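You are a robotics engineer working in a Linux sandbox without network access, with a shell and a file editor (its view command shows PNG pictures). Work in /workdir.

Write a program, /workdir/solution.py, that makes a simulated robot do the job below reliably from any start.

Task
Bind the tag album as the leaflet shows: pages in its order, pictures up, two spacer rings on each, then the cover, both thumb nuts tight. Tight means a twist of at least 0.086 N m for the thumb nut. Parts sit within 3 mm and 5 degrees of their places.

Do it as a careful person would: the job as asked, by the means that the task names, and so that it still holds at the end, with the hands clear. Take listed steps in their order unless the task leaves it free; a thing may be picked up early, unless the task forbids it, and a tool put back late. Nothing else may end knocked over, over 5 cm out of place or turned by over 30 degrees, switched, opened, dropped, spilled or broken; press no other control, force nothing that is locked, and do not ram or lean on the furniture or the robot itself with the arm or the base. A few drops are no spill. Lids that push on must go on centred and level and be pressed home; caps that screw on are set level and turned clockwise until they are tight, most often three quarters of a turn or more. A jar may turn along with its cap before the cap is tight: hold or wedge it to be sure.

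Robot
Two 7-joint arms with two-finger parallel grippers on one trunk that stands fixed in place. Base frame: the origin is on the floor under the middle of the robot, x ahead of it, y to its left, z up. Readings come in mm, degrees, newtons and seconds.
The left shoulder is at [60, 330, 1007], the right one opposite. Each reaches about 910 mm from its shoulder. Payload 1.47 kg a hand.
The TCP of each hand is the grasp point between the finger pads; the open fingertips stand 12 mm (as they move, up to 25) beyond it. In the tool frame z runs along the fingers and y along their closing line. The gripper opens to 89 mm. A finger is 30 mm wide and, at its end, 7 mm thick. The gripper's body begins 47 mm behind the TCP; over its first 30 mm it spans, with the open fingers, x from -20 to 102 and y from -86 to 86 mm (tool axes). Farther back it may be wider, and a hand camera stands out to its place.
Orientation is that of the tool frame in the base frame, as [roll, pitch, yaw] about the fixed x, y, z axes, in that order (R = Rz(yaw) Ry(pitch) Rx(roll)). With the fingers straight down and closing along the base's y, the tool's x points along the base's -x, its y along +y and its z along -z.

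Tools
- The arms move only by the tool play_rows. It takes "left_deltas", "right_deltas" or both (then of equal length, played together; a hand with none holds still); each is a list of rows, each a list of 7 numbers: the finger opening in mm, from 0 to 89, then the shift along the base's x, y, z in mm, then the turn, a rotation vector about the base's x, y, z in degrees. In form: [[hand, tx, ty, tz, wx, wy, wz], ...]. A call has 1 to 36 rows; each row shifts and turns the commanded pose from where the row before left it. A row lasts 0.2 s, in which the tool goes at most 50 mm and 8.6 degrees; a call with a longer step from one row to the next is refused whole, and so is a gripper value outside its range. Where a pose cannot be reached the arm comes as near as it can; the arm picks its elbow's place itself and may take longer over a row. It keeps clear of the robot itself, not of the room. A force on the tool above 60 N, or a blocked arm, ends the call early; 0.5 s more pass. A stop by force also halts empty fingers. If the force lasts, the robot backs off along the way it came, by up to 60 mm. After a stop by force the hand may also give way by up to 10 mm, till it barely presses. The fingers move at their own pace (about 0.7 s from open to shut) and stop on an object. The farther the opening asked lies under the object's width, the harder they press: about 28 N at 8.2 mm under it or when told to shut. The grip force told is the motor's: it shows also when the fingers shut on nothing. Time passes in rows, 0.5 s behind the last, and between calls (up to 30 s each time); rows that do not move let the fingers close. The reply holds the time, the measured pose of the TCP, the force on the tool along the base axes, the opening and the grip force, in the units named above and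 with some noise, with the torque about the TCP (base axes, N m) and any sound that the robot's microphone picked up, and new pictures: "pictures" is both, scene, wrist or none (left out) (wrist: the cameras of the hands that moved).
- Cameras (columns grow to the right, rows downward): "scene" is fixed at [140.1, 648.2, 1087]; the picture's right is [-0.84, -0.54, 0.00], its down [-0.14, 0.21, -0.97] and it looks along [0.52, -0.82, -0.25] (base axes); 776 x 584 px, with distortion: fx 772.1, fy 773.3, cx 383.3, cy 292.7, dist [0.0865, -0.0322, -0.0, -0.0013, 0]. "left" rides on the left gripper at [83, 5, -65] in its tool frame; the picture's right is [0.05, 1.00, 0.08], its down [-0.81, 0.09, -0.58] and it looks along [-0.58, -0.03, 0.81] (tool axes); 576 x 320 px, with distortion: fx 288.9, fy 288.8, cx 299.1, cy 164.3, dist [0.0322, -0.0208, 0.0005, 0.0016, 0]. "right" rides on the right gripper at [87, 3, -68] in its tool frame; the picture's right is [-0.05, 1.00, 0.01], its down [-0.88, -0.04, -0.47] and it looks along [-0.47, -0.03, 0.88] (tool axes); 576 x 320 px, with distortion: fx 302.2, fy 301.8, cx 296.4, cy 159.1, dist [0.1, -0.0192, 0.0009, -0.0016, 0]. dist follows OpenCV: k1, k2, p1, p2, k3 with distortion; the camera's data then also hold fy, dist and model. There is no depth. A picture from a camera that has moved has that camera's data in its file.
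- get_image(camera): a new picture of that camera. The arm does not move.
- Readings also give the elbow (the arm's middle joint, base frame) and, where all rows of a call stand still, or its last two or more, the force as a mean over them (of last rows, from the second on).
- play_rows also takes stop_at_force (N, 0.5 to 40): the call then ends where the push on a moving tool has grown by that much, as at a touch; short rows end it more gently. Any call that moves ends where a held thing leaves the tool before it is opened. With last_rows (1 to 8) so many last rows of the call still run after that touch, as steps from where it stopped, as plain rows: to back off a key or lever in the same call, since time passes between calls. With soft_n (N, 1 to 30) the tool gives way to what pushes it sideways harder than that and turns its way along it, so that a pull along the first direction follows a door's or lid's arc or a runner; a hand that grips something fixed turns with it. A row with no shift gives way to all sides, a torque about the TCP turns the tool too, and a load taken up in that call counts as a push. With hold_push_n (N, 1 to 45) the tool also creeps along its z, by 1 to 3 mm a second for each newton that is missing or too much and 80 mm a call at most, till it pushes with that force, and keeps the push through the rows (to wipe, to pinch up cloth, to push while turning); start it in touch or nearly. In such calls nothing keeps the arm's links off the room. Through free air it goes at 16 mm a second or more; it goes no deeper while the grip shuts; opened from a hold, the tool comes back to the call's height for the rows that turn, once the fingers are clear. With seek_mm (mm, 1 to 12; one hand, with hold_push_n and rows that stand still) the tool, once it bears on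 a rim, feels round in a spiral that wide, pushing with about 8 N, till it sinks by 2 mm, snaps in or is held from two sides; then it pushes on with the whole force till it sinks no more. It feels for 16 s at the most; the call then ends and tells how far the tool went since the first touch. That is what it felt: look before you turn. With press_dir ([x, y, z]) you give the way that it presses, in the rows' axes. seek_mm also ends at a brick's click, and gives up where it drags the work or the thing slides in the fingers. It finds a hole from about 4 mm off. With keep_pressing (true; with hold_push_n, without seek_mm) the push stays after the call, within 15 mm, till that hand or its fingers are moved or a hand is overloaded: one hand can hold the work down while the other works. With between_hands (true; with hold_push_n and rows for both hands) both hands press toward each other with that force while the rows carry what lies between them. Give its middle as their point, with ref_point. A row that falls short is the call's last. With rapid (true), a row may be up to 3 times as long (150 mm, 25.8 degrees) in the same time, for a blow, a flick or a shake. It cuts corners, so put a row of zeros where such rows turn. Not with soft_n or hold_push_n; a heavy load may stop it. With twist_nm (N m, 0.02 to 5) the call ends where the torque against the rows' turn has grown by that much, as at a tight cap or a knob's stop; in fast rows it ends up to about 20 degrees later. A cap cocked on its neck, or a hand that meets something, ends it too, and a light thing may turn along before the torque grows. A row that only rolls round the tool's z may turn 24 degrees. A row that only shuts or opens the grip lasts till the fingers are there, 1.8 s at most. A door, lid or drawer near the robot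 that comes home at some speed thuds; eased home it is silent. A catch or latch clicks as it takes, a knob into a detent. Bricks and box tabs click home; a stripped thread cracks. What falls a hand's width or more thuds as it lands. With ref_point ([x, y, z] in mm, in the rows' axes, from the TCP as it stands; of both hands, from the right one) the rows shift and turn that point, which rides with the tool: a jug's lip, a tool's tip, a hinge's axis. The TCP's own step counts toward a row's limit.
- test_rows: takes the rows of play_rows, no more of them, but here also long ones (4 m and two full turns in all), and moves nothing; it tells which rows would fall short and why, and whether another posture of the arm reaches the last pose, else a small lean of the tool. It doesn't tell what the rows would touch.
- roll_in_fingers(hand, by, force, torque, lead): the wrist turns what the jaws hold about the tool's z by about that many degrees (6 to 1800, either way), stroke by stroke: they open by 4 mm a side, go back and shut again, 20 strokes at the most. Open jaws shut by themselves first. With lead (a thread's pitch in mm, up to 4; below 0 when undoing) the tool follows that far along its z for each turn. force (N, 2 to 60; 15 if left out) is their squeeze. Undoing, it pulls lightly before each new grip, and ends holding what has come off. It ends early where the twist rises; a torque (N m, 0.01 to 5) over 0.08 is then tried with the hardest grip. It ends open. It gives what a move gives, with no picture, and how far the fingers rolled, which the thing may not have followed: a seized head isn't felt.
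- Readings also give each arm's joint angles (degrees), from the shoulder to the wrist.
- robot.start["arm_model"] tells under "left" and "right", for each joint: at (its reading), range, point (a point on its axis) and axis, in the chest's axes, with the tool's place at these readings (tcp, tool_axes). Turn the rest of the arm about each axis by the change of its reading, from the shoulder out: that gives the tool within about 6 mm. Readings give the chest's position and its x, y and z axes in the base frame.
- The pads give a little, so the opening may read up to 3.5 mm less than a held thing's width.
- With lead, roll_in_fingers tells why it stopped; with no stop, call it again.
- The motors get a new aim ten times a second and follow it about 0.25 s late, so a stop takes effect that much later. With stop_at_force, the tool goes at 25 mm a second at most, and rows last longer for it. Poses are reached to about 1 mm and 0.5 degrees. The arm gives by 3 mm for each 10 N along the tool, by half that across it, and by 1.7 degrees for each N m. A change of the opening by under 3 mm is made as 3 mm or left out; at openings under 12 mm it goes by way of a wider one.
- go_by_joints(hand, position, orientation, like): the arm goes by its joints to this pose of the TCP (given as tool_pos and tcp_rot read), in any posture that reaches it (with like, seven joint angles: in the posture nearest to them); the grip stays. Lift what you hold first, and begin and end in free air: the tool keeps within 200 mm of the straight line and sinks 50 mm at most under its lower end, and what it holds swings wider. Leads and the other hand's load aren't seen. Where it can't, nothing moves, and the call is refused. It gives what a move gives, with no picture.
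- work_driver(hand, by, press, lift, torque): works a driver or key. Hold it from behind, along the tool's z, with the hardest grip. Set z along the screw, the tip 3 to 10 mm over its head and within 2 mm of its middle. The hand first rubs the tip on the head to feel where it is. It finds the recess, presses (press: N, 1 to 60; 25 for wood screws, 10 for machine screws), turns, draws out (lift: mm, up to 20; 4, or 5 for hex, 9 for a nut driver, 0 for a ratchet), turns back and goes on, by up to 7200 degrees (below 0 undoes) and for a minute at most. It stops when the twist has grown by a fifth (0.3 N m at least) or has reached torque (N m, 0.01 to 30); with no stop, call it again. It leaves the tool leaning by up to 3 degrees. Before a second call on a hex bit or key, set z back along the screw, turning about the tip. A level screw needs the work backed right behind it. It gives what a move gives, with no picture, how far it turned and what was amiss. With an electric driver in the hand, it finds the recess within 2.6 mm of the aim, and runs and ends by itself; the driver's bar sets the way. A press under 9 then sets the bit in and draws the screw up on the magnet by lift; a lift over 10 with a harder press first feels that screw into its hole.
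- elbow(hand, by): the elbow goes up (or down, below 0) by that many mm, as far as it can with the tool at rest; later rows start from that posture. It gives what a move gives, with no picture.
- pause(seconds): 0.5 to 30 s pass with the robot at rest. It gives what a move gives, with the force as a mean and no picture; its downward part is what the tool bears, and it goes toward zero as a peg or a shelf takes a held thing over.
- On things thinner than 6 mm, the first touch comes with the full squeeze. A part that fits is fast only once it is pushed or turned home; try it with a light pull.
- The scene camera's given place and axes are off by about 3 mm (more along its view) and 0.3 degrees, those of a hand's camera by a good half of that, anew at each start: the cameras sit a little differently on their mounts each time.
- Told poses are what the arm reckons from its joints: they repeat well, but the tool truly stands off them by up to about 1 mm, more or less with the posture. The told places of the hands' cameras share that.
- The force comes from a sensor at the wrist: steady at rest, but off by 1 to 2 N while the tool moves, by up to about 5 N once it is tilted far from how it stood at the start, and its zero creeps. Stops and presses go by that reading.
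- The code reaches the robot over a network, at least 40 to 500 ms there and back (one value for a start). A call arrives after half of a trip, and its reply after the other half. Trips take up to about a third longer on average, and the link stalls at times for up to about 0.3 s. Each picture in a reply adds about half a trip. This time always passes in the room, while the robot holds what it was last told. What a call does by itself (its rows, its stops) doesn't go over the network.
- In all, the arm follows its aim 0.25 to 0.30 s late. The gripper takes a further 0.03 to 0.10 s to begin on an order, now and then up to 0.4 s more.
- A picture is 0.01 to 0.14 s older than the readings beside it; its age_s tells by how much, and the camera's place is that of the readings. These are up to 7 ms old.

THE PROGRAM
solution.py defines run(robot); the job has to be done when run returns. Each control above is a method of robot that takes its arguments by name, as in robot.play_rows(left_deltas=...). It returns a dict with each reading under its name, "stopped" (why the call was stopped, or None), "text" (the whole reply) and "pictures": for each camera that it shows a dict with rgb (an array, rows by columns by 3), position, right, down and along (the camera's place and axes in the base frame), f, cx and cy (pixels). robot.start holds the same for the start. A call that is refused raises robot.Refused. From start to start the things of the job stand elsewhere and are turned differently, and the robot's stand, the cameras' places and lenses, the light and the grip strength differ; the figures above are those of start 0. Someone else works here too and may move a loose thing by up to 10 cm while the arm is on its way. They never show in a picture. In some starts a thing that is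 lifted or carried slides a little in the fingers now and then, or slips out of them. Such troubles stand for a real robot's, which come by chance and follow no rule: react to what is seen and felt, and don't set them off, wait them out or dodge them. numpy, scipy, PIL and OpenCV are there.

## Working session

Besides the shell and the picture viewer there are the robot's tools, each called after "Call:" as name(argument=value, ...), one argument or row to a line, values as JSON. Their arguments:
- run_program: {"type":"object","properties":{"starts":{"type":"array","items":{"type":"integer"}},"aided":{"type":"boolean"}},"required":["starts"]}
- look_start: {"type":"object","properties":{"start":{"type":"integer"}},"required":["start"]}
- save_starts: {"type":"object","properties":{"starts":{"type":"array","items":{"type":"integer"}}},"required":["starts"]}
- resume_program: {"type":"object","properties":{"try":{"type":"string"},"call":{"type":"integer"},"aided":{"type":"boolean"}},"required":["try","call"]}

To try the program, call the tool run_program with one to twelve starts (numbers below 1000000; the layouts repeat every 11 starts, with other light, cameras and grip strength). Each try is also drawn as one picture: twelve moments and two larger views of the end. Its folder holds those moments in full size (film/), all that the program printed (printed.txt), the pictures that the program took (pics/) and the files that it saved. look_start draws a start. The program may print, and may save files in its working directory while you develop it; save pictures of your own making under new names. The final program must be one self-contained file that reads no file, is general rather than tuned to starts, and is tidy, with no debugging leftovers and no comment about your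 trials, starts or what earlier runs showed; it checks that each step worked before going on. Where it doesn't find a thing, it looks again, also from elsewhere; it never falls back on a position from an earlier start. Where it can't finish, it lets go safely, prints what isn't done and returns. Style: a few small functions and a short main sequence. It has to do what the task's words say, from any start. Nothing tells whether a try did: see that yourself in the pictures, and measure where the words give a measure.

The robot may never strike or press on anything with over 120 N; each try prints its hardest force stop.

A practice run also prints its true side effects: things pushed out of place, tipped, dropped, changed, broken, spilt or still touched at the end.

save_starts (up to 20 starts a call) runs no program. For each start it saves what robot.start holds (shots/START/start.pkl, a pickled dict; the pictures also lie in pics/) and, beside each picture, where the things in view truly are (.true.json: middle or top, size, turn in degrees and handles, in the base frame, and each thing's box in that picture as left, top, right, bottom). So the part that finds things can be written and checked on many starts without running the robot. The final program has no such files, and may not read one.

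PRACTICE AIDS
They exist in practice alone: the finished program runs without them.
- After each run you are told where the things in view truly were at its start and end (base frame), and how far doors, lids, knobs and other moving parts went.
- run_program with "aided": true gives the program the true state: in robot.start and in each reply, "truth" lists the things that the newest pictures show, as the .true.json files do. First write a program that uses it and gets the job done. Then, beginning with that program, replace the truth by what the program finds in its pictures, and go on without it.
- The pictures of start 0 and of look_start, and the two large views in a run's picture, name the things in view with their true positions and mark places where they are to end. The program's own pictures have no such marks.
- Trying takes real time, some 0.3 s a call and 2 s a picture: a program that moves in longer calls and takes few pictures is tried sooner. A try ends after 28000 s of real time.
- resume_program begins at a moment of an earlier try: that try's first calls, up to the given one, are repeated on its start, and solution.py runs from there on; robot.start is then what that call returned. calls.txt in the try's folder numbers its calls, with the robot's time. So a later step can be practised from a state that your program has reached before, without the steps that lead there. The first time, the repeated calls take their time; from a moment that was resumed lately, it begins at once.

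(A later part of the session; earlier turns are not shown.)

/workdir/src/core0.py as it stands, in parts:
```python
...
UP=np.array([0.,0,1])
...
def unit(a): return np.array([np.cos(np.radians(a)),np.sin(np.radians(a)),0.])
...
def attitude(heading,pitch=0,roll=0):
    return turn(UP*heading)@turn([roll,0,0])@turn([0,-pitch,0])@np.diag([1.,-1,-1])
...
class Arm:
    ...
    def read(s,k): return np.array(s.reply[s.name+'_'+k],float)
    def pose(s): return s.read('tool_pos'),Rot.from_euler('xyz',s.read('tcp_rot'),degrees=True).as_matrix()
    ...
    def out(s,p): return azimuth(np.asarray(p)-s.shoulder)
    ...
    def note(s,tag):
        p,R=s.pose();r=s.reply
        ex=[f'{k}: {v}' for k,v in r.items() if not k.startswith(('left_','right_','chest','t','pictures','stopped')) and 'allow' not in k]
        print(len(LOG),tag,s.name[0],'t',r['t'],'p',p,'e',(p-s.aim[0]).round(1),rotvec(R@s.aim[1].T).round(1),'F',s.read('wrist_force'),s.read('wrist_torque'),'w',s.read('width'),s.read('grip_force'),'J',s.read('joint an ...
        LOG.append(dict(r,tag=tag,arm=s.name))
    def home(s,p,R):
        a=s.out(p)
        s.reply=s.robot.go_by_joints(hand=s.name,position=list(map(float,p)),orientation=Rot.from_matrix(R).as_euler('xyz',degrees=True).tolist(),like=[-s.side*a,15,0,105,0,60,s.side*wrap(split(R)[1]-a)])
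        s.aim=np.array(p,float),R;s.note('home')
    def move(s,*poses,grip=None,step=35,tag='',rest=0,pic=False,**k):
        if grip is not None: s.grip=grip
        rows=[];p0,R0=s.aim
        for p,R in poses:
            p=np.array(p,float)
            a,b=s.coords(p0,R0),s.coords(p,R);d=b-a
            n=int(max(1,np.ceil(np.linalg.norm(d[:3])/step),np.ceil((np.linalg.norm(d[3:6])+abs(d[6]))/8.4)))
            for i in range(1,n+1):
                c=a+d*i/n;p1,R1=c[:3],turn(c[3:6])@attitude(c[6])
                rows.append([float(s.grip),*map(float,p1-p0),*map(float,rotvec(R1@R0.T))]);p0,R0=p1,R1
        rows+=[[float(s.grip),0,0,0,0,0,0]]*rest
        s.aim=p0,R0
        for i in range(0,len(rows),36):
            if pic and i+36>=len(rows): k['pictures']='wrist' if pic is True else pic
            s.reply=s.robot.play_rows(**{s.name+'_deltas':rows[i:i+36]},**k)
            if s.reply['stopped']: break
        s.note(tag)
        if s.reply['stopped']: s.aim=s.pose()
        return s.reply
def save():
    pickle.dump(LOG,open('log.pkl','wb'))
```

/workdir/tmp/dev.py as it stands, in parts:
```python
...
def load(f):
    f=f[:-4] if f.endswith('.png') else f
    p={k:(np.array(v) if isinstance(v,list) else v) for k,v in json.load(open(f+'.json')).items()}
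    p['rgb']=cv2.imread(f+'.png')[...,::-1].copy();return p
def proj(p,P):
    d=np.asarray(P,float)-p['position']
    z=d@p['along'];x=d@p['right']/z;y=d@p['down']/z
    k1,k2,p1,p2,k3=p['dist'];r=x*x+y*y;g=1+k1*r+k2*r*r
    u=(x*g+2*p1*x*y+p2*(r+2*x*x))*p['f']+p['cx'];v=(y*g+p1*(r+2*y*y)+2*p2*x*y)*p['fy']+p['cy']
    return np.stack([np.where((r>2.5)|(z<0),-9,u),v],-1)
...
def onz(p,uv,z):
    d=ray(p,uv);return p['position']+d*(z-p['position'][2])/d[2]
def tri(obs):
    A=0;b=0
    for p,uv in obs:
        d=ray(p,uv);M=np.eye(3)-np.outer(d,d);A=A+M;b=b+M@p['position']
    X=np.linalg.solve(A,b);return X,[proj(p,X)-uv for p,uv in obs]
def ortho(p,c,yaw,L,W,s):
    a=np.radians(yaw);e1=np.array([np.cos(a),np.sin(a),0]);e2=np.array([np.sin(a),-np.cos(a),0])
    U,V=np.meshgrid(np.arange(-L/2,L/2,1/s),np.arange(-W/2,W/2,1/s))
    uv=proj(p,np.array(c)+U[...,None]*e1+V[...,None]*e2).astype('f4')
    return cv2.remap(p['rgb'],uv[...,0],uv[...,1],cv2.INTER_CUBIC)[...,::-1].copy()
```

```bash
cd /workdir && cat > tmp/cal1.py <<'E'
import sys;sys.path.insert(0,'tmp')
from dev import *
from scipy.optimize import least_squares
from scipy.spatial.transform import Rotation as Rot
from scipy.ndimage import map_coordinates
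def ringc(p,c):
    s=6
    im=ortho(p,c,0,34,34,s).astype('f4').mean(2)
    n=int(22*s)|1;yy,xx=np.mgrid[:n,:n]-n//2;r=np.hypot(xx,yy)/s
    t=((r>3)&(r<8.1)).astype('f4')
    m=cv2.matchTemplate(im,cv2.GaussianBlur(t,(0,0),2),cv2.TM_CCOEFF_NORMED);_,sc,_,loc=cv2.minMaxLoc(m)
    if sc<.85 or im.min()==0: return None
    cc=np.array(loc)+n//2*1.
    a=np.linspace(0,2*np.pi,48,endpoint=False);d=np.c_[np.cos(a),np.sin(a)]
    tow=(p['position']-c)[:2]*[1,-1];tow/=np.linalg.norm(tow)
    for it in range(3):
        A=[];b=[]
        for k,(r0,sg) in enumerate(((3.,1),(8.1,-1))):
            rr=np.arange(-1.2,1.21,.1)+r0
            pts=cc+d[:,None]*rr[None,:,None]*s
            v=map_coordinates(cv2.GaussianBlur(im,(0,0),1.5),[pts[...,1],pts[...,0]],order=1)
            g=np.maximum(np.gradient(v,axis=1)*sg,0);g=np.maximum(g-g.max(1,keepdims=True)*.5,0)+1e-9
            e=(g*rr).sum(1)/g.sum(1)
            ok=np.ones(48,bool) if k==0 else d@tow<0.1
            A.append(np.c_[d,np.full(48,k==0),np.full(48,k==1)][ok]);b.append(e[ok])
        x=np.linalg.lstsq(np.vstack(A),np.concatenate(b),rcond=None)[0];cc=cc+x[:2]*s
    P=np.array(c)+[cc[0]/s-17,-(cc[1]/s-17),0]
    return proj(p,P),x[2:]
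for run,st in (('003_start0',0),('003_start3',3)):
  log=pickle.load(open(f'runs/{run}/log.pkl','rb'))
  T=json.load(open(f'shots/{st}/pics/000_scene.true.json'))['things']
  C=np.array([[*t['centre'][:2],t['foot_top_z'][1]] for t in T if t['name']=='spacer ring'])
  for h in ('left','right'):
    V=[l for l in log if l['arm']==h and l['tag']=='cal']
    obs=[];rad=[]
    for i,l in enumerate(V):
        p=l['pictures'][h]
        for j,c in enumerate(C):
            o=ringc(p,c)
            if o is not None: obs.append((i,j,o[0]));rad.append(o[1])
    I=np.array([o[0] for o in obs]);Jx=np.array([o[1] for o in obs]);UV=np.array([o[2] for o in obs])
    def res(x,intr):
        X=C+x[10:].reshape(-1,3);out=np.zeros((len(I),2))
        for i,l in enumerate(V):
            p=dict(l['pictures'][h]);M=np.c_[p['right'],p['down'],p['along']]
            p['position']=p['position']+M@x[:3];M=M@Rot.from_rotvec(x[3:6],degrees=True).as_matrix()
            p['right'],p['down'],p['along']=M.T
            if intr: p['f']*=1+x[6]/100;p['fy']*=1+x[6]/100;p['cx']+=x[7];p['cy']+=x[8];p['dist']=p['dist']+[x[9]/100,0,0,0,0]
            if (I==i).any(): out[I==i]=proj(p,X[Jx[I==i]])-UV[I==i]
        return np.r_[out.ravel(),x*1e-3]
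    for intr in (0,1):
        r=least_squares(res,np.zeros(40),args=(intr,),loss='soft_l1',f_scale=.5)
        e=r.fun[:-40].reshape(-1,2)
        print(run,h,len(obs),'rms',e.std().round(3),r.x[:10],'off',r.x[10:].reshape(-1,3).mean(0),np.median(rad,0))
    print('  per view',' '.join('(%.1f,%.1f|%.2f)'%(*e[I==i].mean(0),e[I==i].std(0).mean()) for i in range(len(V)) if (I==i).any()))
E
python3 tmp/cal1.py
```

```text
003_start0 left 98 rms 0.231 [-2.12  0.5   0.37  0.08  0.07 -0.25 -0.    0.    0.   -0.  ] off [-0.03  0.11 -0.25] [2.79 8.06]
003_start0 left 98 rms 0.228 [-2.08  0.5  -0.03  0.13  0.18 -0.39  0.65  0.55 -0.09  0.81] off [-0.02  0.12 -0.29] [2.79 8.06]
  per view (0.0,-0.1|0.07) (-0.2,-0.1|0.07) (-0.2,0.2|0.10) (0.2,0.4|0.09) (0.1,-0.0|0.06) (-0.1,-0.0|0.11) (-0.1,-0.5|0.10) (-0.0,0.2|0.11) (0.1,-0.0|0.11) (-0.0,-0.1|0.08) (-0.1,0.1|0.11) (0.0,0.3|0.14) (0.1,0.0|0.08) (0.0,-0.2|0.09) (0.2,-0.7|0.05)
003_start0 right 77 rms 0.416 [-0.9   0.58 -4.08 -0.27  0.07 -0.07  0.    0.   -0.    0.  ] off [ 0.19 -1.9   0.09] [2.74 7.82]
003_start0 right 77 rms 0.405 [-0.97  0.65 -4.26 -0.24 -0.26 -0.07 -0.08 -2.06 -0.1   0.24] off [ 0.26 -1.89  0.05] [2.74 7.82]
  per view (-0.0,0.1|0.11) (0.3,-0.0|0.14) (0.2,0.5|0.29) (-0.8,0.2|0.23) (0.1,-0.5|0.13) (-0.3,0.1|0.18) (-0.3,0.6|0.21) (0.3,-0.1|0.18) (0.3,-0.3|0.13) (-0.4,-0.7|0.22) (0.3,-0.2|0.00) (0.6,0.1|0.00) (1.1,-0.0|0.00) (0.5,-0.5|0.06) (-0.1,-0.3|0.02) (-0.1,-0.7|0.07)
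003_start3 left 53 rms 0.231 [-1.53 -1.29  1.55 -0.2   0.06 -1.16 -0.    0.   -0.    0.  ] off [ 0.18 -0.19 -0.21] [3.08 8.69]
003_start3 left 53 rms 0.214 [-1.16 -1.23  0.42  0.14  0.19 -0.63 -1.35  1.88 -2.53 -0.53] off [ 0.27 -0.06  0.01] [3.08 8.69]
  per view (-0.0,0.0|0.05) (0.2,0.1|0.17) (0.2,0.1|0.16) (-0.2,-0.1|0.09) (-0.0,-0.5|0.09) (0.1,0.1|0.09) (-0.0,0.1|0.13) (-0.2,0.2|0.14) (-0.2,0.1|0.06) (-0.3,-0.1|0.16) (0.1,-0.0|0.15) (0.1,-0.0|0.08) (-0.1,0.1|0.05) (-0.2,-0.6|0.05) (-0.0,0.1|0.04)
003_start3 right 51 rms 0.115 [-0.88  0.81 -0.65 -0.11  0.1  -0.55 -0.    0.    0.   -0.  ] off [ 0.16 -0.14 -0.74] [2.98 8.57]
003_start3 right 51 rms 0.109 [-0.97  0.95 -1.56  0.28  0.07 -0.56 -1.07 -0.32 -2.43  0.78] off [ 0.15 -0.15 -0.64] [2.98 8.57]
  per view (0.0,-0.0|0.06) (-0.0,0.2|0.04) (-0.3,0.1|0.00) (-0.0,-0.0|0.06) (-0.1,0.2|0.05) (0.0,-0.2|0.04) (-0.0,-0.0|0.06) (0.0,-0.0|0.05) (0.2,-0.0|0.08) (0.1,0.0|0.02) (-0.1,0.1|0.07) (0.0,-0.0|0.05) (0.1,-0.3|0.00)
```

```bash
cd /workdir && cat >> tmp/dev.py <<'E'
from scipy.spatial.transform import Rotation as Rot
CAL0={'left':[-2.12,0.5,0.37,0.08,0.07,-0.25],'right':[-0.9,0.58,-4.08,-0.27,0.07,-0.07]}
def fix(p,x):
    x=np.array(CAL0.get(x) if isinstance(x,str) else x);p=dict(p);M=np.c_[p['right'],p['down'],p['along']]
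    p['position']=p['position']+M@x[:3];M=M@Rot.from_rotvec(x[3:6],degrees=True).as_matrix()
    p['right'],p['down'],p['along']=M.T;return p
def sheet(run,tags,cols=3,scale=1,crop=None,cam=None,out='tmp/m.png'):
    log=pickle.load(open(f'runs/{run}/log.pkl','rb'));ims=[]
    for i,l in enumerate(log):
        if i in tags or l['tag'] in tags:
            for c,p in l['pictures'].items():
                if cam and c!=cam: continue
                im=p['rgb'][...,::-1]
                if crop: im=im[crop[1]:crop[3],crop[0]:crop[2]]
                else: im=cv2.resize(im,(576,320))
                im=cv2.resize(im,None,fx=scale,fy=scale,interpolation=cv2.INTER_CUBIC if scale>1 else cv2.INTER_AREA).copy()
                cv2.putText(im,f"{i} {l['tag']}",(4,14),0,.5,(0,255,0));ims.append(im)
    while len(ims)%cols: ims.append(ims[0]*0)
    cv2.imwrite(out,np.vstack([np.hstack(ims[i:i+cols]) for i in range(0,len(ims),cols)]))
E
python3 -c "
import sys;sys.path.insert(0,'tmp')
from dev import *
d='runs/002_start0/pics/'
ld=lambda n:fix(load(d+n),'right')
a=ld('008_right');b=ld('013_right')
f=lambda x,y:(270+x/3.571-.5,100+y/3.571-.5)
g=lambda x,y:(220+(x-550)/3.056-.5,10+y/3.056-.5)
print('tip1',tri([(a,f(216,281)),(b,g(625,252))]))
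print('tip2',tri([(a,f(119,461)),(b,g(1008,277))]))
print('corner',tri([(a,f(313,57)),(b,g(608,13))]))
c=ld('017_right');e=ld('020_right')
print('nut',tri([(c,(230+250/7.857-.5,140+(752-500)/7.857-.5)),(e,(470+(895-550)/7.857-.5,130+(795-500)/7.857-.5))]))
print('nutfoot',tri([(c,(230+268/7.857-.5,140+(648-500)/7.857-.5)),(e,(470+(772-550)/7.857-.5,130+(695-500)/7.857-.5))]))
print(onz(c,(230+120/7.857-.5,140+235/7.857-.5),754),onz(c,(230+385/7.857-.5,140+235/7.857-.5),754))
p=ld('002_right')
im=[ortho(p,[632,-461,762],87,190,70,8),ortho(p,[632,-461,756.5],87,190,70,8)[:,:400],ortho(ld('006_right'),[713,-160,760],84,260,120,1520/260)]
im[0][:,:400]=im[1];del im[1]
for x in range(-90,91,10): cv2.putText(im[0],'|%d'%x,(int((x+95)*8)-2,20),0,.5,(0,0,0))
for x in range(-120,121,10): cv2.putText(im[1],'|%d'%x,(int((x+130)*1520/260)-2,60),0,.5,(0,0,0))
cv2.imwrite('tmp/z.png',np.vstack([i[:,:1520] for i in im]))
"
```

```text
tip1 (array([700.66, -94.44, 805.72]), [array([-0.5,  0.2]), array([-0.49, -0.72])])
tip2 (array([736.31, -98.35, 805.47]), [array([-0.25,  0.18]), array([-0.31, -0.48])])
corner (array([693.13, -77.06, 758.33]), [array([-0.78,  0.22]), array([-0.68, -1.07])])
nut (array([ 485.65, -262.9 ,  754.2 ]), [array([-0.05, -0.06]), array([ 0.02, -0.  ])])
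nutfoot (array([ 485.49, -263.14,  740.54]), [array([-0.12, -0.18]), array([-0.02,  0.13])])
[ 484.19 -270.8   754.  ] [ 484.98 -254.47  754.  ]
```

View /workdir/tmp/z.png

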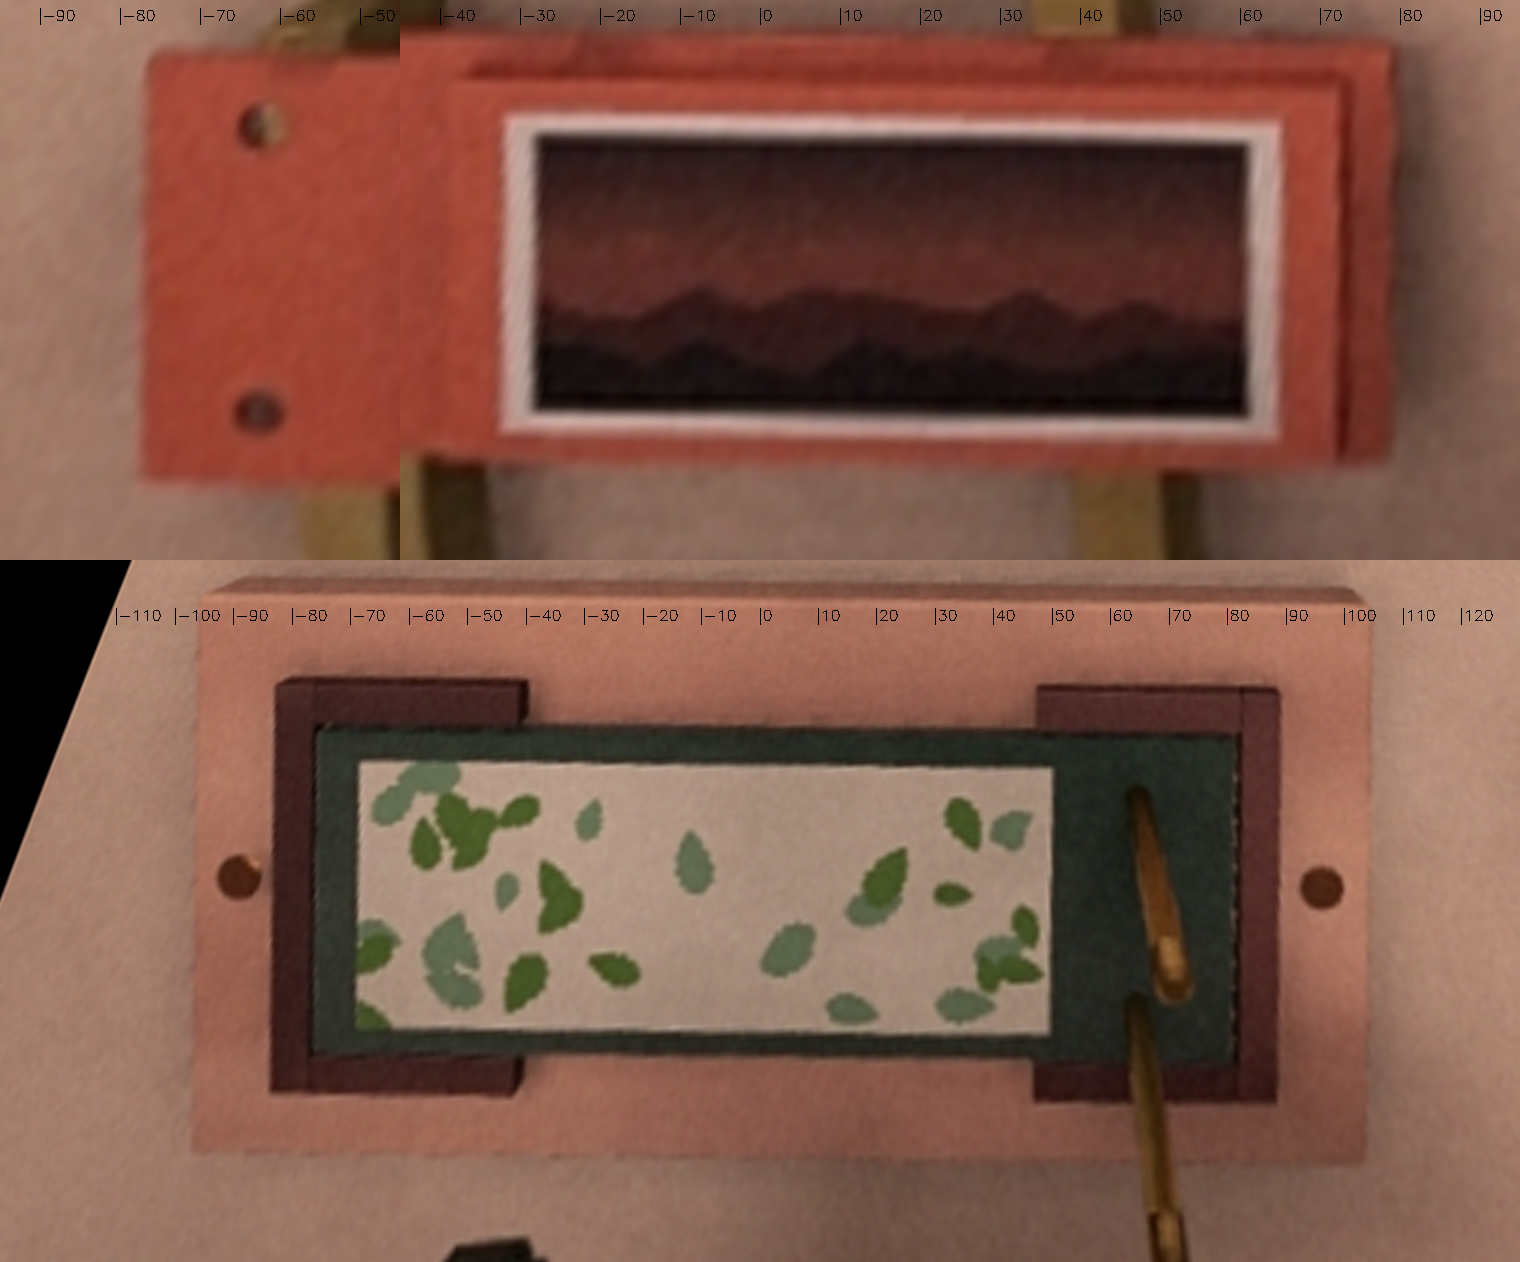

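```bash
cd /workdir && python3 - <<'E'
s=open('src/core0.py').read()
s=s.replace("LOG=[]","LOG=[]\nimport builtins\ndef print(*a):\n    with open('out.txt','a') as f: builtins.print(*a,file=f)")
s=s.replace("if s.reply['stopped']: s.aim=s.pose()","if s.reply['stopped'] or 'out of reach' in s.reply['text']: s.aim=s.pose()")
s+='''
def truth(a,name):
    for t in a.reply.get('truth',[]):
        if name in t['name']: print('    ',t['name'],t['centre'],t['yaw'],'tilt',t['tilt'],t['foot_top_z'])
'''
open('src/core0.py','w').write(s)
E
cat > src/exp2.py <<'E'
def run(robot):
    L,R=Arm(robot,'left'),Arm(robot,'right')
    for a in (L,R): a.home([520,400*a.side,1000],attitude(0,10))
    a=R
    M=attitude(0);p=np.array([640,-310,790.])
    a.move((p,M))
    for d in ([0,0,0],[0,0,0],[.2,0,0],[.4,0,0],[.6,0,0],[.4,0,0],[.2,0,0],[0,0,0],[0,.2,0],[0,.4,0],[0,.6,0],[0,1.6,0],[0,1.4,0],[0,1.2,0],[0,0,0],[0,0,3],[0,0,0]):
        a.move((p+d,M),tag='small')
    a.move((p+[0,10,0],M),rest=3,tag='rest')
    a.move((p,M),rest=3,tag='rest')
    for w in (89,70,54,30,16,3):
        a.move((p-[0,0,15],M),grip=w,rest=3)
        a.move((p-[0,0,45],M),step=1,stop_at_force=3,tag='touch')
    a.move((p+[0,0,60],M),grip=72)
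    for name,c,h,pitch,roll in (('orange',[632,-461,756],-93,0,0),('purple',[726,-460,756],94,20,-8)):
        M=attitude(h,pitch,roll);g=np.array(c)+unit(h)*10-M[:,2]*17
        print(M[:,2])
        a.move((g+UP*70,M),grip=72,pic=True,tag='p')
        a.move((g,M),step=5,stop_at_force=4,pic=True,tag='p')
        a.move((g,M),grip=51,pic=True,tag='p');truth(a,name)
        a.move((g+UP*60,M),step=15,pic='both',tag='p');truth(a,name)
        a.move(rest=30,pic=True,tag='p');truth(a,name)
        a.move(grip=40,rest=30,pic=True,tag='p');truth(a,name)
        a.move((g,M),step=5,stop_at_force=4)
        a.move(grip=72,rest=1,pic=True,tag='p');truth(a,name)
        a.move((g+UP*90,M))
    save()
E
cat src/core0.py src/exp2.py > solution.py
```

```text
(no output)
```

Call:
run_program(
  starts=[0],
  aided=true,
)

```text
start 0: the program ran to its end; ended at 114 s after 53 calls; force stops 0; side effects: none; picture: runs/004_start0/film.png
truly, at the start (base frame, mm): blue page middle [751.0, 69.0, 758.0], turned 53.0 degrees; spacer ring middle [580.0, -154.0, 761.0], turned 109.0 degrees; spacer ring middle [582.0, -116.0, 761.0], turned -96.0 degrees; orange page middle [632.0, -461.0, 758.0], turned 87.0 degrees; spacer ring middle [583.0, -76.0, 761.0], turned 71.0 degrees; spacer ring middle [585.0, -37.0, 761.0], turned -75.0 degrees; purple page middle [726.0, -460.0, 758.0], turned -86.0 degrees; spacer ring middle [535.0, -192.0, 761.0], turned 76.0 degrees; spacer ring middle [537.0, -154.0, 761.0], turned 96.0 degrees; yellow page middle [677.0, 128.0, 758.0], turned 39.0 degrees; spacer ring middle [538.0, -114.0, 761.0], turned -86.0 degrees; spacer ring middle [540.0, -74.0, 761.0], turned 106.0 degrees; red page middle [616.0, 174.0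, 758.0], turned 41.0 degrees; spacer ring middle [541.0, -35.0, 761.0], turned -104.0 degrees; spacer ring middle [542.0, 3.0, 761.0], turned 94.0 degrees; front cover middle [808.0, -458.0, 757.0], turned -90.0 degrees
truly, at the end (base frame, mm): blue page middle [751.0, 69.0, 758.0], turned 53.0 degrees; spacer ring middle [580.0, -154.0, 761.0], turned 109.0 degrees; spacer ring middle [582.0, -116.0, 761.0], turned -96.0 degrees; orange page middle [632.0, -461.0, 758.0], turned 87.0 degrees; spacer ring middle [583.0, -76.0, 761.0], turned 71.0 degrees; spacer ring middle [585.0, -37.0, 761.0], turned -75.0 degrees; purple page middle [727.0, -459.0, 758.0], turned -87.0 degrees; spacer ring middle [535.0, -192.0, 761.0], turned 76.0 degrees; spacer ring middle [537.0, -154.0, 761.0], turned 96.0 degrees; yellow page middle [677.0, 128.0, 758.0], turned 39.0 degrees; spacer ring middle [538.0, -114.0, 761.0], turned -86.0 degrees; spacer ring middle [540.0, -74.0, 761.0], turned 106.0 degrees; red page middle [616.0, 174.0, 758.0], turned 41.0 degrees; spacer ring middle [541.0, -35.0, 761.0], turned -104.0 degrees; spacer ring middle [542.0, 3.0, 761.0], turned 94.0 degrees; front cover middle [808.0, -458.0, 757.0], turned -90.0 degrees
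```

```bash
cd /workdir && cat runs/004_start0/out.txt | sed -E 's/ J \[[^]]*\]//; s/ +/ /g' | cut -c1-260
```

```text
0 home l t 3.3 p [520. 400.6 999.7] e [ 0. 0.6 -0.3] [-0.2 -0. -0. ] F [ 0.4 -0.2 0.4] [0.03 0.06 0. ] w 88.8 0.1 
1 home r t 6.7 p [ 520. -400. 1000.] e [0. 0. 0.] [-0.1 0.2 0.1] F [-0.1 -0.3 -0.1] [ 0.03 -0.02 -0.01] w 88.8 0.0 
2 r t 9.7 p [ 639.8 -310.8 791.4] e [-0.2 -0.8 1.4] [-0. -0.2 0. ] F [-0.4 -0.1 -0.1] [ 0.01 -0.06 0. ] w 88.8 0.2 
3 small r t 11.2 p [ 639.8 -310.7 790.3] e [-0.2 -0.7 0.3] [-0. -0.2 0. ] F [-0.4 -0.1 -0.1] [-0.01 -0.06 0. ] w 88.8 0.2 
4 small r t 12.0 p [ 639.8 -310.6 790.4] e [-0.2 -0.6 0.4] [-0. -0.2 0. ] F [-0.3 -0.1 -0.1] [-0.01 -0.04 0. ] w 88.8 0.0 
5 small r t 12.8 p [ 639.8 -310.7 790.4] e [-0.4 -0.7 0.4] [-0. -0.2 0. ] F [-0.3 0. -0.2] [-0.02 -0.05 0. ] w 88.8 0.1 
6 small r t 13.6 p [ 640.5 -309.9 790. ] e [0.1 0.1 0. ] [-0. -0.2 0. ] F [-0.3 0. -0.2] [-0.02 -0.06 0. ] w 88.8 0.1 
7 small r t 14.4 p [ 640.5 -310. 790.1] e [-0.1 0. 0.1] [-0. -0.2 -0. ] F [-0.3 0.1 -0.1] [-0.04 -0.05 0. ] w 88.8 0.1 
8 small r t 15.2 p [ 640.5 -310. 790.1] e [0.1 0. 0.1] [-0. -0.2 0. ] F [-0.3 0. 0. ] [-0.03 -0.05 0. ] w 88.8 0.1 
9 small r t 16.0 p [ 640.5 -310. 790.1] e [0.3 0. 0.1] [-0. -0.2 0. ] F [-0.2 -0.1 0. ] [-0.01 -0.04 0. ] w 88.8 0.0 
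10 small r t 16.8 p [ 639.8 -310.7 790.4] e [-0.2 -0.7 0.4] [-0. -0.2 0. ] F [-0.2 -0.1 0.1] [ 0. -0.02 -0.01] w 88.8 0.0 
11 small r t 17.6 p [ 639.8 -310.5 790.3] e [-0.2 -0.7 0.3] [-0. -0.2 -0. ] F [-0.3 0. 0. ] [-0.02 -0.05 -0.01] w 88.8 0.2 
12 small r t 18.4 p [ 639.8 -310.6 790.3] e [-0.2 -1. 0.3] [-0. -0.2 0. ] F [-0.2 -0.2 0. ] [ 0.01 -0.04 0. ] w 88.8 0.1 
13 small r t 19.2 p [ 640.2 -309.1 790.5] e [0.2 0.3 0.5] [-0. -0.2 -0. ] F [-0.1 -0.2 0. ] [ 0.01 -0.02 -0.01] w 88.8 0.0 
14 small r t 19.9 p [ 640.2 -309.3 790.4] e [ 0.2 -0.9 0.4] [-0. -0.2 -0. ] F [-0.2 0. -0.2] [-0.01 -0.04 -0.01] w 88.8 0.1 
15 small r t 20.8 p [ 640.2 -309.3 790.4] e [ 0.2 -0.7 0.4] [-0. -0.2 -0. ] F [-0.1 -0.2 -0.2] [ 0.02 -0.02 -0.01] w 88.8 0.1 
16 small r t 21.6 p [ 640.2 -309.2 790.4] e [ 0.2 -0.4 0.4] [-0. -0.2 -0. ] F [-0.1 0. -0.1] [-0.01 -0.01 -0.02] w 88.8 0.0 
17 small r t 22.4 p [ 639.9 -310.9 790.3] e [-0.1 -0.9 0.3] [-0. -0.2 0. ] F [-0.2 -0.1 -0.2] [ 0.02 -0.04 -0.01] w 88.8 0.0 
18 small r t 23.2 p [ 639.7 -310.6 793.8] e [-0.3 -0.6 0.8] [-0. -0.2 0. ] F [-0.1 0. -0.1] [-0.01 -0.02 -0.02] w 88.8 0.2 
19 small r t 24.0 p [ 639.8 -310.7 790.5] e [-0.2 -0.7 0.5] [-0. -0.2 0. ] F [-0.2 0. -0.1] [-0.01 -0.03 0. ] w 88.8 0.1 
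20 rest r t 25.4 p [ 640. -300.4 790.5] e [ 0. -0.4 0.5] [-0. -0.2 -0. ] F [-0.3 -0.1 -0.3] [ 0. -0.05 -0.01] w 88.8 0.1 
21 rest r t 26.8 p [ 640.1 -310.3 790.7] e [ 0.1 -0.3 0.7] [-0. -0.2 0. ] F [-0.1 -0.2 0.1] [ 0.03 -0.02 -0.01] w 88.8 0.1 
22 r t 28.1 p [ 639.6 -310.4 775.5] e [-0.4 -0.4 0.5] [-0. -0.2 0. ] F [-0.1 -0.3 -0.1] [ 0.04 -0.01 0. ] w 88.8 0.1 
23 touch r t 33.3 p [ 640.3 -310.6 755.2] e [ 0.3 -0.6 10.2] [-0. -0.2 0. ] F [-0.1 -0.1 0.2] [ 0. -0.01 0. ] w 88.8 0.1 stopped in row 23 (right hand): the force on the tool changed by as much as was asked; the commanded pose now lies on the row's line, as fa
24 r t 34.7 p [ 640. -309.6 775.2] e [0. 0.4 0.2] [0. 0.1 0. ] F [-0.2 -0.6 -0.1] [ 0.08 -0.03 0. ] w 70.0 0.1 
25 touch r t 38.3 p [ 640.1 -309.9 761.4] e [ 0.1 0.1 16.4] [0. 0.1 0. ] F [-0.3 -0.1 0.3] [ 0. -0.06 -0.01] w 70.0 0.2 stopped in row 15 (right hand): the force on the tool changed by as much as was asked; the commanded pose now lies on the row's line, as far
26 r t 39.7 p [ 639.5 -309.7 774.9] e [-0.5 0.3 -0.1] [0. 0.1 0. ] F [-0.1 -0.2 -0.4] [ 0.02 -0.02 0. ] w 54.0 0.0 
27 touch r t 42.8 p [ 640. -309.6 765.2] e [ 0. 0.4 20.2] [0. 0.1 0. ] F [-0.1 -0.1 0.1] [ 0.01 -0.02 -0.01] w 54.0 0.0 stopped in row 12 (right hand): the force on the tool changed by as much as was asked; the commanded pose now lies on the row's line, as far
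28 r t 44.2 p [ 639.8 -310.6 775. ] e [-0.2 -0.6 0. ] [0. 0.1 0. ] F [-0.1 -0.2 -0.3] [ 0.03 -0.02 -0.01] w 30.0 0.1 
29 touch r t 46.6 p [ 640. -310.4 767.7] e [ 0. -0.4 22.7] [0. 0.1 0. ] F [-0.2 -0.2 0. ] [ 0.02 -0.05 0. ] w 30.0 0.1 stopped in row 9 (right hand): the force on the tool changed by as much as was asked; the commanded pose now lies on the row's line, as far a
30 r t 48.0 p [ 639.7 -310.5 774.9] e [-0.3 -0.5 -0.1] [0. 0.1 0. ] F [-0.3 -0.1 0.1] [ 0.01 -0.05 0. ] w 16.0 0.1 
31 touch r t 50.6 p [ 639.8 -309.6 768. ] e [-0.2 0.4 23. ] [0. 0.1 0. ] F [-0.4 -0.3 0.3] [ 0.03 -0.01 -0.01] w 16.0 0.0 stopped in row 10 (right hand): the force on the tool changed by as much as was asked; the commanded pose now lies on the row's line, as f
32 r t 52.0 p [ 640. -310.3 775.1] e [ 0. -0.3 0.1] [0. 0.1 0. ] F [-0.4 -0.2 -0.3] [ 0.01 -0.05 -0.01] w 2.0 0.1 
33 touch r t 54.4 p [ 640.1 -310.6 767.5] e [ 0.1 -0.6 22.5] [0. 0.1 0. ] F [-0.3 -0.4 0. ] [ 0.06 -0.03 -0.01] w 2.0 0.0 stopped in row 9 (right hand): the force on the tool changed by as much as was asked; the commanded pose now lies on the row's line, as fa
34 r t 55.7 p [ 640. -310. 850.8] e [0. 0. 0.8] [ 0. -0.4 0.1] F [-0.2 -0.2 0.1] [ 0.02 -0.02 -0.01] w 72.0 0.0 
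[ 0. 0. -1.]
35 p r t 58.8 p [ 631.2 -471.1 842.8] e [-0.3 -0.1 -0.2] [-0.1 -0.1 0.1] F [-0.4 -0.3 0.1] [ 0.04 -0.06 0. ] w 72.0 0.1 
36 p r t 62.2 p [ 631.2 -470.5 772.6] e [-0.3 0.5 -0.4] [-0.1 -0.1 0.2] F [-0.2 -0.3 0. ] [ 0.04 -0.03 0. ] w 72.0 0.0 
37 p r t 63.2 p [ 631.2 -470.4 772.8] e [-0.3 0.6 -0.2] [-0.1 -0.1 0.2] F [-0.2 -0.3 0.1] [ 0.04 -0.04 -0.01] w 54.0 17.7 
 orange page [632.0, -461.0, 758.0] 87.0 tilt 0 [755.0, 762.0]
38 p r t 64.7 p [ 631.4 -470.6 833.2] e [-0.1 0.4 0.2] [-0.1 -0.2 0.2] F [-0.3 -0.4 -0.4] [ 0.05 -0.05 -0.01] w 54.0 18.0 
 orange page [632.0, -461.0, 819.0] 87.0 tilt 0 [816.0, 822.0]
39 p r t 71.3 p [ 631.3 -470.6 832.7] e [-0.2 0.4 -0.3] [-0.1 -0.1 0.2] F [-0.3 -0.3 -0.4] [ 0.04 -0.05 0. ] w 54.0 18.3 
 orange page [632.0, -461.0, 818.0] 87.0 tilt 0 [815.0, 822.0]
40 p r t 78.0 p [ 631.3 -470.6 832.7] e [-0.2 0.4 -0.3] [-0.1 -0.1 0.2] F [-0.3 -0.2 -0.5] [ 0.02 -0.05 -0.01] w 54.0 26.8 
 orange page [632.0, -461.0, 818.0] 87.0 tilt 0 [815.0, 822.0]
41 r t 81.0 p [ 631. -470.6 772.8] e [-0.5 0.4 -0.2] [-0.1 -0.1 0.2] F [-0.3 -0.2 0.4] [-0.03 -0.05 0.01] w 54.0 26.6 
42 p r t 82.0 p [ 631.2 -470.5 772.9] e [-0.3 0.5 -0.1] [-0.1 -0.1 0.2] F [-0.4 0. 0.1] [-0.01 -0.07 -0.01] w 71.6 0.2 
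 orange page [632.0, -461.0, 758.0] 87.0 tilt 0 [755.0, 762.0]
43 r t 83.4 p [ 630.7 -470.3 862.5] e [-0.8 0.7 -0.5] [-0.1 -0.1 0.2] F [-0.4 -0.2 -0.3] [ 0.04 -0.05 0. ] w 71.6 0.1 
[ 0.11 0.35 -0.93]
44 p r t 89.1 p [ 724.2 -455.8 842.5] e [0.7 0.2 0.7] [ 0.4 0.1 -0.1] F [-0.2 -0.2 -0.1] [ 0.01 -0.05 -0.02] w 71.6 0.0 
45 p r t 92.5 p [ 724.1 -455.3 773.1] e [0.6 0.7 1.3] [0.4 0.1 0. ] F [-0.1 0.1 -0.1] [-0.02 -0.03 -0.02] w 71.6 0.0 
46 p r t 93.5 p [ 724.2 -455.6 773.1] e [0.7 0.4 1.3] [ 0.3 0. -0.1] F [-0.3 -0.1 0.1] [-0.01 -0.05 -0.02] w 53.6 18.1 
 purple page [727.0, -460.0, 758.0] -87.0 tilt 0 [755.0, 762.0]
47 p r t 95.0 p [ 723.6 -455.8 832. ] e [0.1 0.2 0.2] [ 0.4 0.1 -0.1] F [-0.4 0. -1. ] [ 0.03 -0.06 -0.03] w 53.6 17.8 
 purple page [727.0, -460.0, 817.0] -87.0 tilt 0 [814.0, 821.0]
48 p r t 101.7 p [ 723.9 -455.8 832.4] e [0.4 0.2 0.6] [ 0.4 0.1 -0.1] F [-0.4 0. -0.5] [ 0.01 -0.06 -0.04] w 53.6 17.2 
 purple page [727.0, -460.0, 818.0] -87.0 tilt 0 [814.0, 821.0]
49 p r t 108.3 p [ 723.9 -455.9 832.9] e [0.4 0.1 1.1] [ 0.4 0.1 -0.1] F [-0.4 0. -0.4] [ 0.01 -0.06 -0.04] w 53.6 27.2 
 purple page [727.0, -460.0, 818.0] -87.0 tilt 0 [815.0, 822.0]
50 r t 111.3 p [ 724. -454.9 773. ] e [0.5 1.1 1.2] [0.4 0.1 0. ] F [-0.7 0.4 0.4] [-0.06 -0.07 -0.04] w 53.6 27.0 
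51 p r t 112.3 p [ 724. -454.9 772.9] e [0.5 1.1 1.1] [ 0.3 0. -0.1] F [-0.3 0. -0.1] [ 0. -0.04 -0.02] w 72.0 0.1 
 purple page [727.0, -459.0, 758.0] -87.0 tilt 0 [755.0, 762.0]
52 r t 113.7 p [ 723.9 -455.7 863.3] e [0.4 0.3 1.5] [ 0.3 -0.1 -0.1] F [-0.1 0. 0.1] [-0.02 -0.01 -0.02] w 72.0 0.0 
```

```bash
cd /workdir && grep -m1 "^23 " runs/004_start0/out.txt | cut -c150-900; cat >> src/core0.py <<'E'
def settle(a,p,M,tol=.3,n=6,tag='settle'):
    p=np.array(p,float);aim=p.copy()
    for i in range(n):
        a.move((aim+UP*4,M),(aim,M),step=2 if i else 10,rest=2,tag=tag)
        e=a.pose()[0]-p
        if np.hypot(*e[:2])<tol: break
        aim=aim-e
    return aim
E
cat > src/exp3.py <<'E'
def run(robot):
    L,R=Arm(robot,'left'),Arm(robot,'right')
    for a in (L,R): a.home([520,400*a.side,1000],attitude(0,10))
    a=R
    for p,M in (([700,-250,880],attitude(7,0)),([740,-20,890],attitude(24,15)),([720,0,890],attitude(90,20,-5)),([720,-100,890],attitude(90,0,0))):
        a.move((p,M));aim=settle(a,p,M,tol=0,n=4)
        for dz in (3,6,10,20,35): a.move((aim-UP*dz,M),step=2,tag='down',stop_at_force=3)
    n=np.array([485.6,-263,754.2]);M=attitude(20)
    a.move((n+UP*90,M),grip=30,pic=True,tag='p')
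    g=n+UP*(25.3-9)
    settle(a,g,M)
    a.move(grip=12,pic=True,tag='p')
    a.move((n+UP*100,M),pic=True,tag='p')
    post=np.array([700.7,-94.4,805.6])
    L.move(([660,10,870],attitude(-60,10)),grip=60)
    L.move(([690,10,850],attitude(80,-20,15)),grip=89,pic=True,tag='p')
    a.move((post+UP*50,M),pic=True,tag='p')
    aim=settle(a,post+UP*32,M)
    a.move((aim-UP*15,M),step=1,stop_at_force=3,pic=True,tag='p')
    L.move(rest=1,pic=True,tag='p')
    for i in range(4):
        a.reply=robot.roll_in_fingers(hand='right',by=360,lead=0.7,torque=0.12);a.note('roll');a.aim=a.pose()
        L.move(rest=1,pic=True,tag='p')
    print(a.reply['text'])
    save()
E
cat src/core0.py src/exp3.py > solution.py
```

```text
-2  41   3] stopped in row 23 (right hand): the force on the tool changed by as much as was asked; the commanded pose now lies on the row's line, as far along as the tool got
```

Call:
run_program(
  starts=[0],
  aided=true,
)

```text
start 0: the program ran to its end; ended at 230 s after 60 calls; force stops 0; side effects: none; picture: runs/005_start0/film.png
truly, at the start (base frame, mm): blue page middle [751.0, 69.0, 758.0], turned 53.0 degrees; spacer ring middle [580.0, -154.0, 761.0], turned 109.0 degrees; spacer ring middle [582.0, -116.0, 761.0], turned -96.0 degrees; orange page middle [632.0, -461.0, 758.0], turned 87.0 degrees; spacer ring middle [583.0, -76.0, 761.0], turned 71.0 degrees; spacer ring middle [585.0, -37.0, 761.0], turned -75.0 degrees; purple page middle [726.0, -460.0, 758.0], turned -86.0 degrees; spacer ring middle [535.0, -192.0, 761.0], turned 76.0 degrees; spacer ring middle [537.0, -154.0, 761.0], turned 96.0 degrees; yellow page middle [677.0, 128.0, 758.0], turned 39.0 degrees; spacer ring middle [538.0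, -114.0, 761.0], turned -86.0 degrees; spacer ring middle [540.0, -74.0, 761.0], turned 106.0 degrees; red page middle [616.0, 174.0, 758.0], turned 41.0 degrees; spacer ring middle [541.0, -35.0, 761.0], turned -104.0 degrees; spacer ring middle [542.0, 3.0, 761.0], turned 94.0 degrees; front cover middle [808.0, -458.0, 757.0], turned -90.0 degrees
truly, at the end (base frame, mm): blue page middle [751.0, 69.0, 758.0], turned 53.0 degrees; spacer ring middle [580.0, -154.0, 761.0], turned 109.0 degrees; spacer ring middle [582.0, -116.0, 761.0], turned -96.0 degrees; orange page middle [632.0, -461.0, 758.0], turned 87.0 degrees; spacer ring middle [583.0, -76.0, 761.0], turned 71.0 degrees; spacer ring middle [585.0, -37.0, 761.0], turned -75.0 degrees; purple page middle [726.0, -460.0, 758.0], turned -86.0 degrees; spacer ring middle [535.0, -192.0, 761.0], turned 76.0 degrees; spacer ring middle [537.0, -154.0, 761.0], turned 96.0 degrees; yellow page middle [677.0, 128.0, 758.0], turned 39.0 degrees; spacer ring middle [538.0, -114.0, 761.0], turned -86.0 degrees; spacer ring middle [540.0, -74.0, 761.0], turned 106.0 degrees; red page middle [616.0, 174.0, 758.0], turned 41.0 degrees; spacer ring middle [541.0, -35.0, 761.0], turned -104.0 degrees; spacer ring middle [542.0, 3.0, 761.0], turned 94.0 degrees; front cover middle [808.0, -458.0, 757.0], turned -90.0 degrees
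```

```bash
cd /workdir && cat runs/005_start0/out.txt | sed -E 's/ J \[[^]]*\]//; s/ +/ /g' | awk '/settle|down/{sub(/ t .* e /," e ");sub(/ F .*/,"");printf "%s; ",$0;next} {print}' | cut -c1-900 | grep -v "^left_\|^right_\|^chest"; python3 -c "
import sys;sys.path.insert(0,'tmp')
from dev import *
sheet('005_start0',['p'])"
```

```text
0 home l t 3.3 p [519.9 400.8 999.9] e [-0.1 0.8 -0.1] [-0.2 -0. 0.1] F [ 0.1 -0.1 0.2] [ 0.01 0.02 -0.01] w 88.8 0.1 
1 home r t 6.7 p [ 520.2 -400. 999.4] e [ 0.2 0. -0.6] [ 0.1 -0.1 0.1] F [-0.2 -0.1 0. ] [ 0.01 -0.03 -0.02] w 88.8 0.0 
2 r t 8.9 p [ 700. -249.9 880.5] e [0. 0.1 0.5] [-0.1 -0.1 -0. ] F [ 0.1 -0.1 0.2] [-0.01 0. -0.01] w 88.8 0.0 
3 settle r e [-0.1 0.8 -0.2] [-0.1 -0.2 -0. ]; 4 settle r e [-0.2 0.3 -0.3] [-0.1 -0.1 -0. ]; 5 settle r e [ 0.1 0.3 -0. ] [-0.1 -0.2 -0. ]; 6 settle r e [0.5 0.3 0.2] [-0.1 -0.2 -0. ]; 7 down r e [-0.5 0.6 0.9] [-0.1 -0.2 -0. ]; 8 down r e [-0.6 0.6 0.2] [-0.1 -0.1 -0. ]; 9 down r e [-0.5 0.6 -0.2] [-0.1 -0.1 -0. ]; 10 down r e [-0.1 0.7 0.7] [-0.1 -0.1 -0. ]; 11 down r e [-0.2 0.7 -0.5] [-0.1 -0.1 -0. ]; 12 r t 24.9 p [739.8 -19.6 889.9] e [-0.2 0.4 -0.1] [0. 0.2 0.1] F [-0.3 -0.1 -0.1] [ 0.01 -0.05 -0.01] w 88.8 0.0 
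13 settle r e [0.1 0.1 0.4] [0. 0.2 0.1]; 14 settle r e [0.3 0.3 0.3] [0. 0.2 0.1]; 15 settle r e [0.1 0.3 0.4] [0. 0.2 0.1]; 16 settle r e [0. 0.3 0. ] [0. 0.2 0.1]; 17 down r e [-0.2 0.6 0.5] [0. 0.2 0.1]; 18 down r e [-0.1 0.5 0.4] [0. 0.2 0.1]; 19 down r e [0.1 0.6 0.2] [0. 0.2 0.1]; 20 down r e [0.1 0.4 0.2] [0. 0.2 0.1]; 21 down r e [-0.2 0.3 0.1] [0. 0.2 0.1]; 22 r t 41.3 p [719.9 0.3 890.1] e [-0.1 0.3 0.1] [-0.2 -0.1 -0.1] F [-0.2 -0.4 -0.2] [ 0.06 -0.03 -0.03] w 88.8 0.0 
23 settle r e [0. 0.1 0.5] [-0.2 0. -0.2]; 24 settle r e [0.1 0.2 0.6] [-0.2 0. -0.2]; 25 settle r e [-0.7 -0.5 0.6] [-0.2 0. -0.2]; 26 settle r e [ 0.3 -0.4 -0.4] [-0.2 0. -0.2]; 27 down r e [ 0.2 -0.9 0.8] [-0.2 0. -0.2]; 28 down r e [ 0.1 -0.7 0.1] [-0.2 0. -0.2]; 29 down r e [ 0.1 -0.6 -0.3] [-0.2 0. -0.2]; 30 down r e [ 0. -0.4 -0.2] [-0.2 0. -0.3]; 31 down r e [ 0.2 -0.3 -0.9] [-0.2 0. -0.2]; 32 r t 56.4 p [719.8 -99.7 890.9] e [-0.2 0.3 0.9] [0.4 0. 0. ] F [-0.5 -0.2 -0.2] [ 0.05 -0.08 0. ] w 88.8 0.2 
33 settle r e [-0.5 -0.1 0. ] [0.3 0. 0. ]; 34 settle r e [ 0.2 -0.2 0. ] [0.3 0. 0. ]; 35 settle r e [ 0.3 -0.7 -0.1] [0.3 0. 0. ]; 36 settle r e [ 0.5 -1.2 -0.1] [0.3 0. 0. ]; 37 down r e [ 0.3 -0.6 -0.5] [0.3 0. 0. ]; 38 down r e [ 0.5 -0.3 0. ] [0.3 0. 0. ]; 39 down r e [ 0.3 -0.4 -0.5] [0.3 0. 0. ]; 40 down r e [ 0.6 -0.5 0.1] [0.3 0. 0. ]; 41 down r e [ 0.2 -0.4 -0.5] [0.3 0. 0. ]; 42 p r t 73.0 p [ 485.3 -263.1 844. ] e [-0.3 -0.1 -0.2] [ 0.1 0.3 -0.2] F [ 0.2 -0.2 -0.2] [0.02 0.03 0. ] w 30.0 0.2 
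43 settle r e [ 0.2 -0.1 -0.4] [-0. 0.3 -0.1]; 44 p r t 75.7 p [ 485.8 -263.1 770.1] e [ 0.2 -0.1 -0.4] [-0. 0.3 -0.1] F [-0.3 -0.2 -0.3] [ 0.03 -0.04 -0.01] w 30.0 0.0 
45 p r t 76.8 p [ 485.3 -263. 854.1] e [-0.3 0. -0.1] [ 0.1 -0.1 -0.1] F [-0.5 0. -0.4] [-0.01 -0.07 0. ] w 12.0 0.0 
46 l t 80.8 p [661.1 10.7 871.1] e [1.1 0.7 1.1] [-0. 0.1 0.2] F [-0.1 -0.2 0.2] [0.04 0. 0. ] w 60.0 0.0 
47 p l t 84.6 p [681.1 11.4 855.1] e [-8.9 1.4 5.1] [ -7. -15.4 -32.7] F [-0.3 -0.2 -0.2] [ 0.01 -0.04 0.01] w 88.8 0.0 left hand out of reach, approached as far as the arm can: row 16 (row 16: the arm is stretched; short by 4.0 mm and 7.0 degrees)
48 p r t 87.2 p [701.1 -94.5 854.8] e [ 0.4 -0.1 -0.8] [-0. 0.1 -0. ] F [-0.4 0.1 -0.1] [-0.02 -0.06 0. ] w 12.0 0.2 
49 settle r e [ 0.7 0.2 -0.2] [-0. -0. -0.]; 50 settle r e [ 0.8 0. -0.3] [-0. -0. 0.]; 51 p r t 94.4 p [700.8 -94.7 822.5] e [ 0.8 -0.1 -0.3] [-0. -0. 0.] F [-0.4 -0.1 -0.3] [ 0. -0.07 0. ] w 12.0 0.0 
52 p l t 96.0 p [680.7 10.9 854.4] e [-0.4 -0.5 -0.7] [ 0.1 -0.1 -0.1] F [-0.4 0. 0.2] [ 0. -0.06 0.02] w 88.8 0.0 
53 roll r t 133.6 p [700.5 -94.7 824.6] e [ 0.5 -0.1 1.8] [-0.2 0. 1.1] F [-0.2 0.2 -0.2] [-0.04 -0.03 -0.01] w 12.8 0.2 fingers rolled: 360.0 strokes: 5
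54 p l t 134.4 p [681.1 11.1 853.9] e [ 0. -0.3 -1.2] [0.1 0.1 0.4] F [-0.4 0. 0.3] [ 0. -0.07 0.02] w 88.8 0.0 
55 roll r t 165.8 p [701.1 -95.1 825.5] e [ 0.6 -0.4 0.9] [ 0.1 0.8 -0.1] F [-0.1 0.1 -0.2] [-0.03 -0.01 -0.01] w 12.8 0.0 fingers rolled: 360.0 strokes: 4
56 p l t 166.5 p [681. 11.2 854. ] e [-0.1 -0.2 -1.1] [0.1 0.1 0.4] F [-0.6 0. 0.5] [ 0.01 -0.11 0.02] w 88.8 0.1 
57 roll r t 196.7 p [702.3 -94.8 826.3] e [1.2 0.3 0.8] [ 0. -0.1 0.1] F [-0.1 0.2 -0.4] [-0.04 -0.02 -0.02] w 12.8 0.0 fingers rolled: 360.0 strokes: 4
58 p l t 197.5 p [681. 11.2 854. ] e [-0.1 -0.2 -1.1] [0.1 0.1 0.4] F [-0.6 0. 0.4] [ 0. -0.09 0.02] w 88.8 0.1 
59 roll r t 228.7 p [702.2 -95.2 826.5] e [-0.1 -0.4 0.2] [ 0. 0.2 -0.1] F [-0.1 0.2 -0.6] [-0.04 -0.01 -0.01] w 12.8 0.1 fingers rolled: 360.0 strokes: 4
60 p l t 229.5 p [681. 11.2 854. ] e [-0.1 -0.2 -1.1] [0.1 0.1 0.4] F [-0.7 -0.1 0.2] [ 0.02 -0.1 0.02] w 88.8 0.0 
t: 228.7
fingers rolled: 360.0
strokes: 4
```

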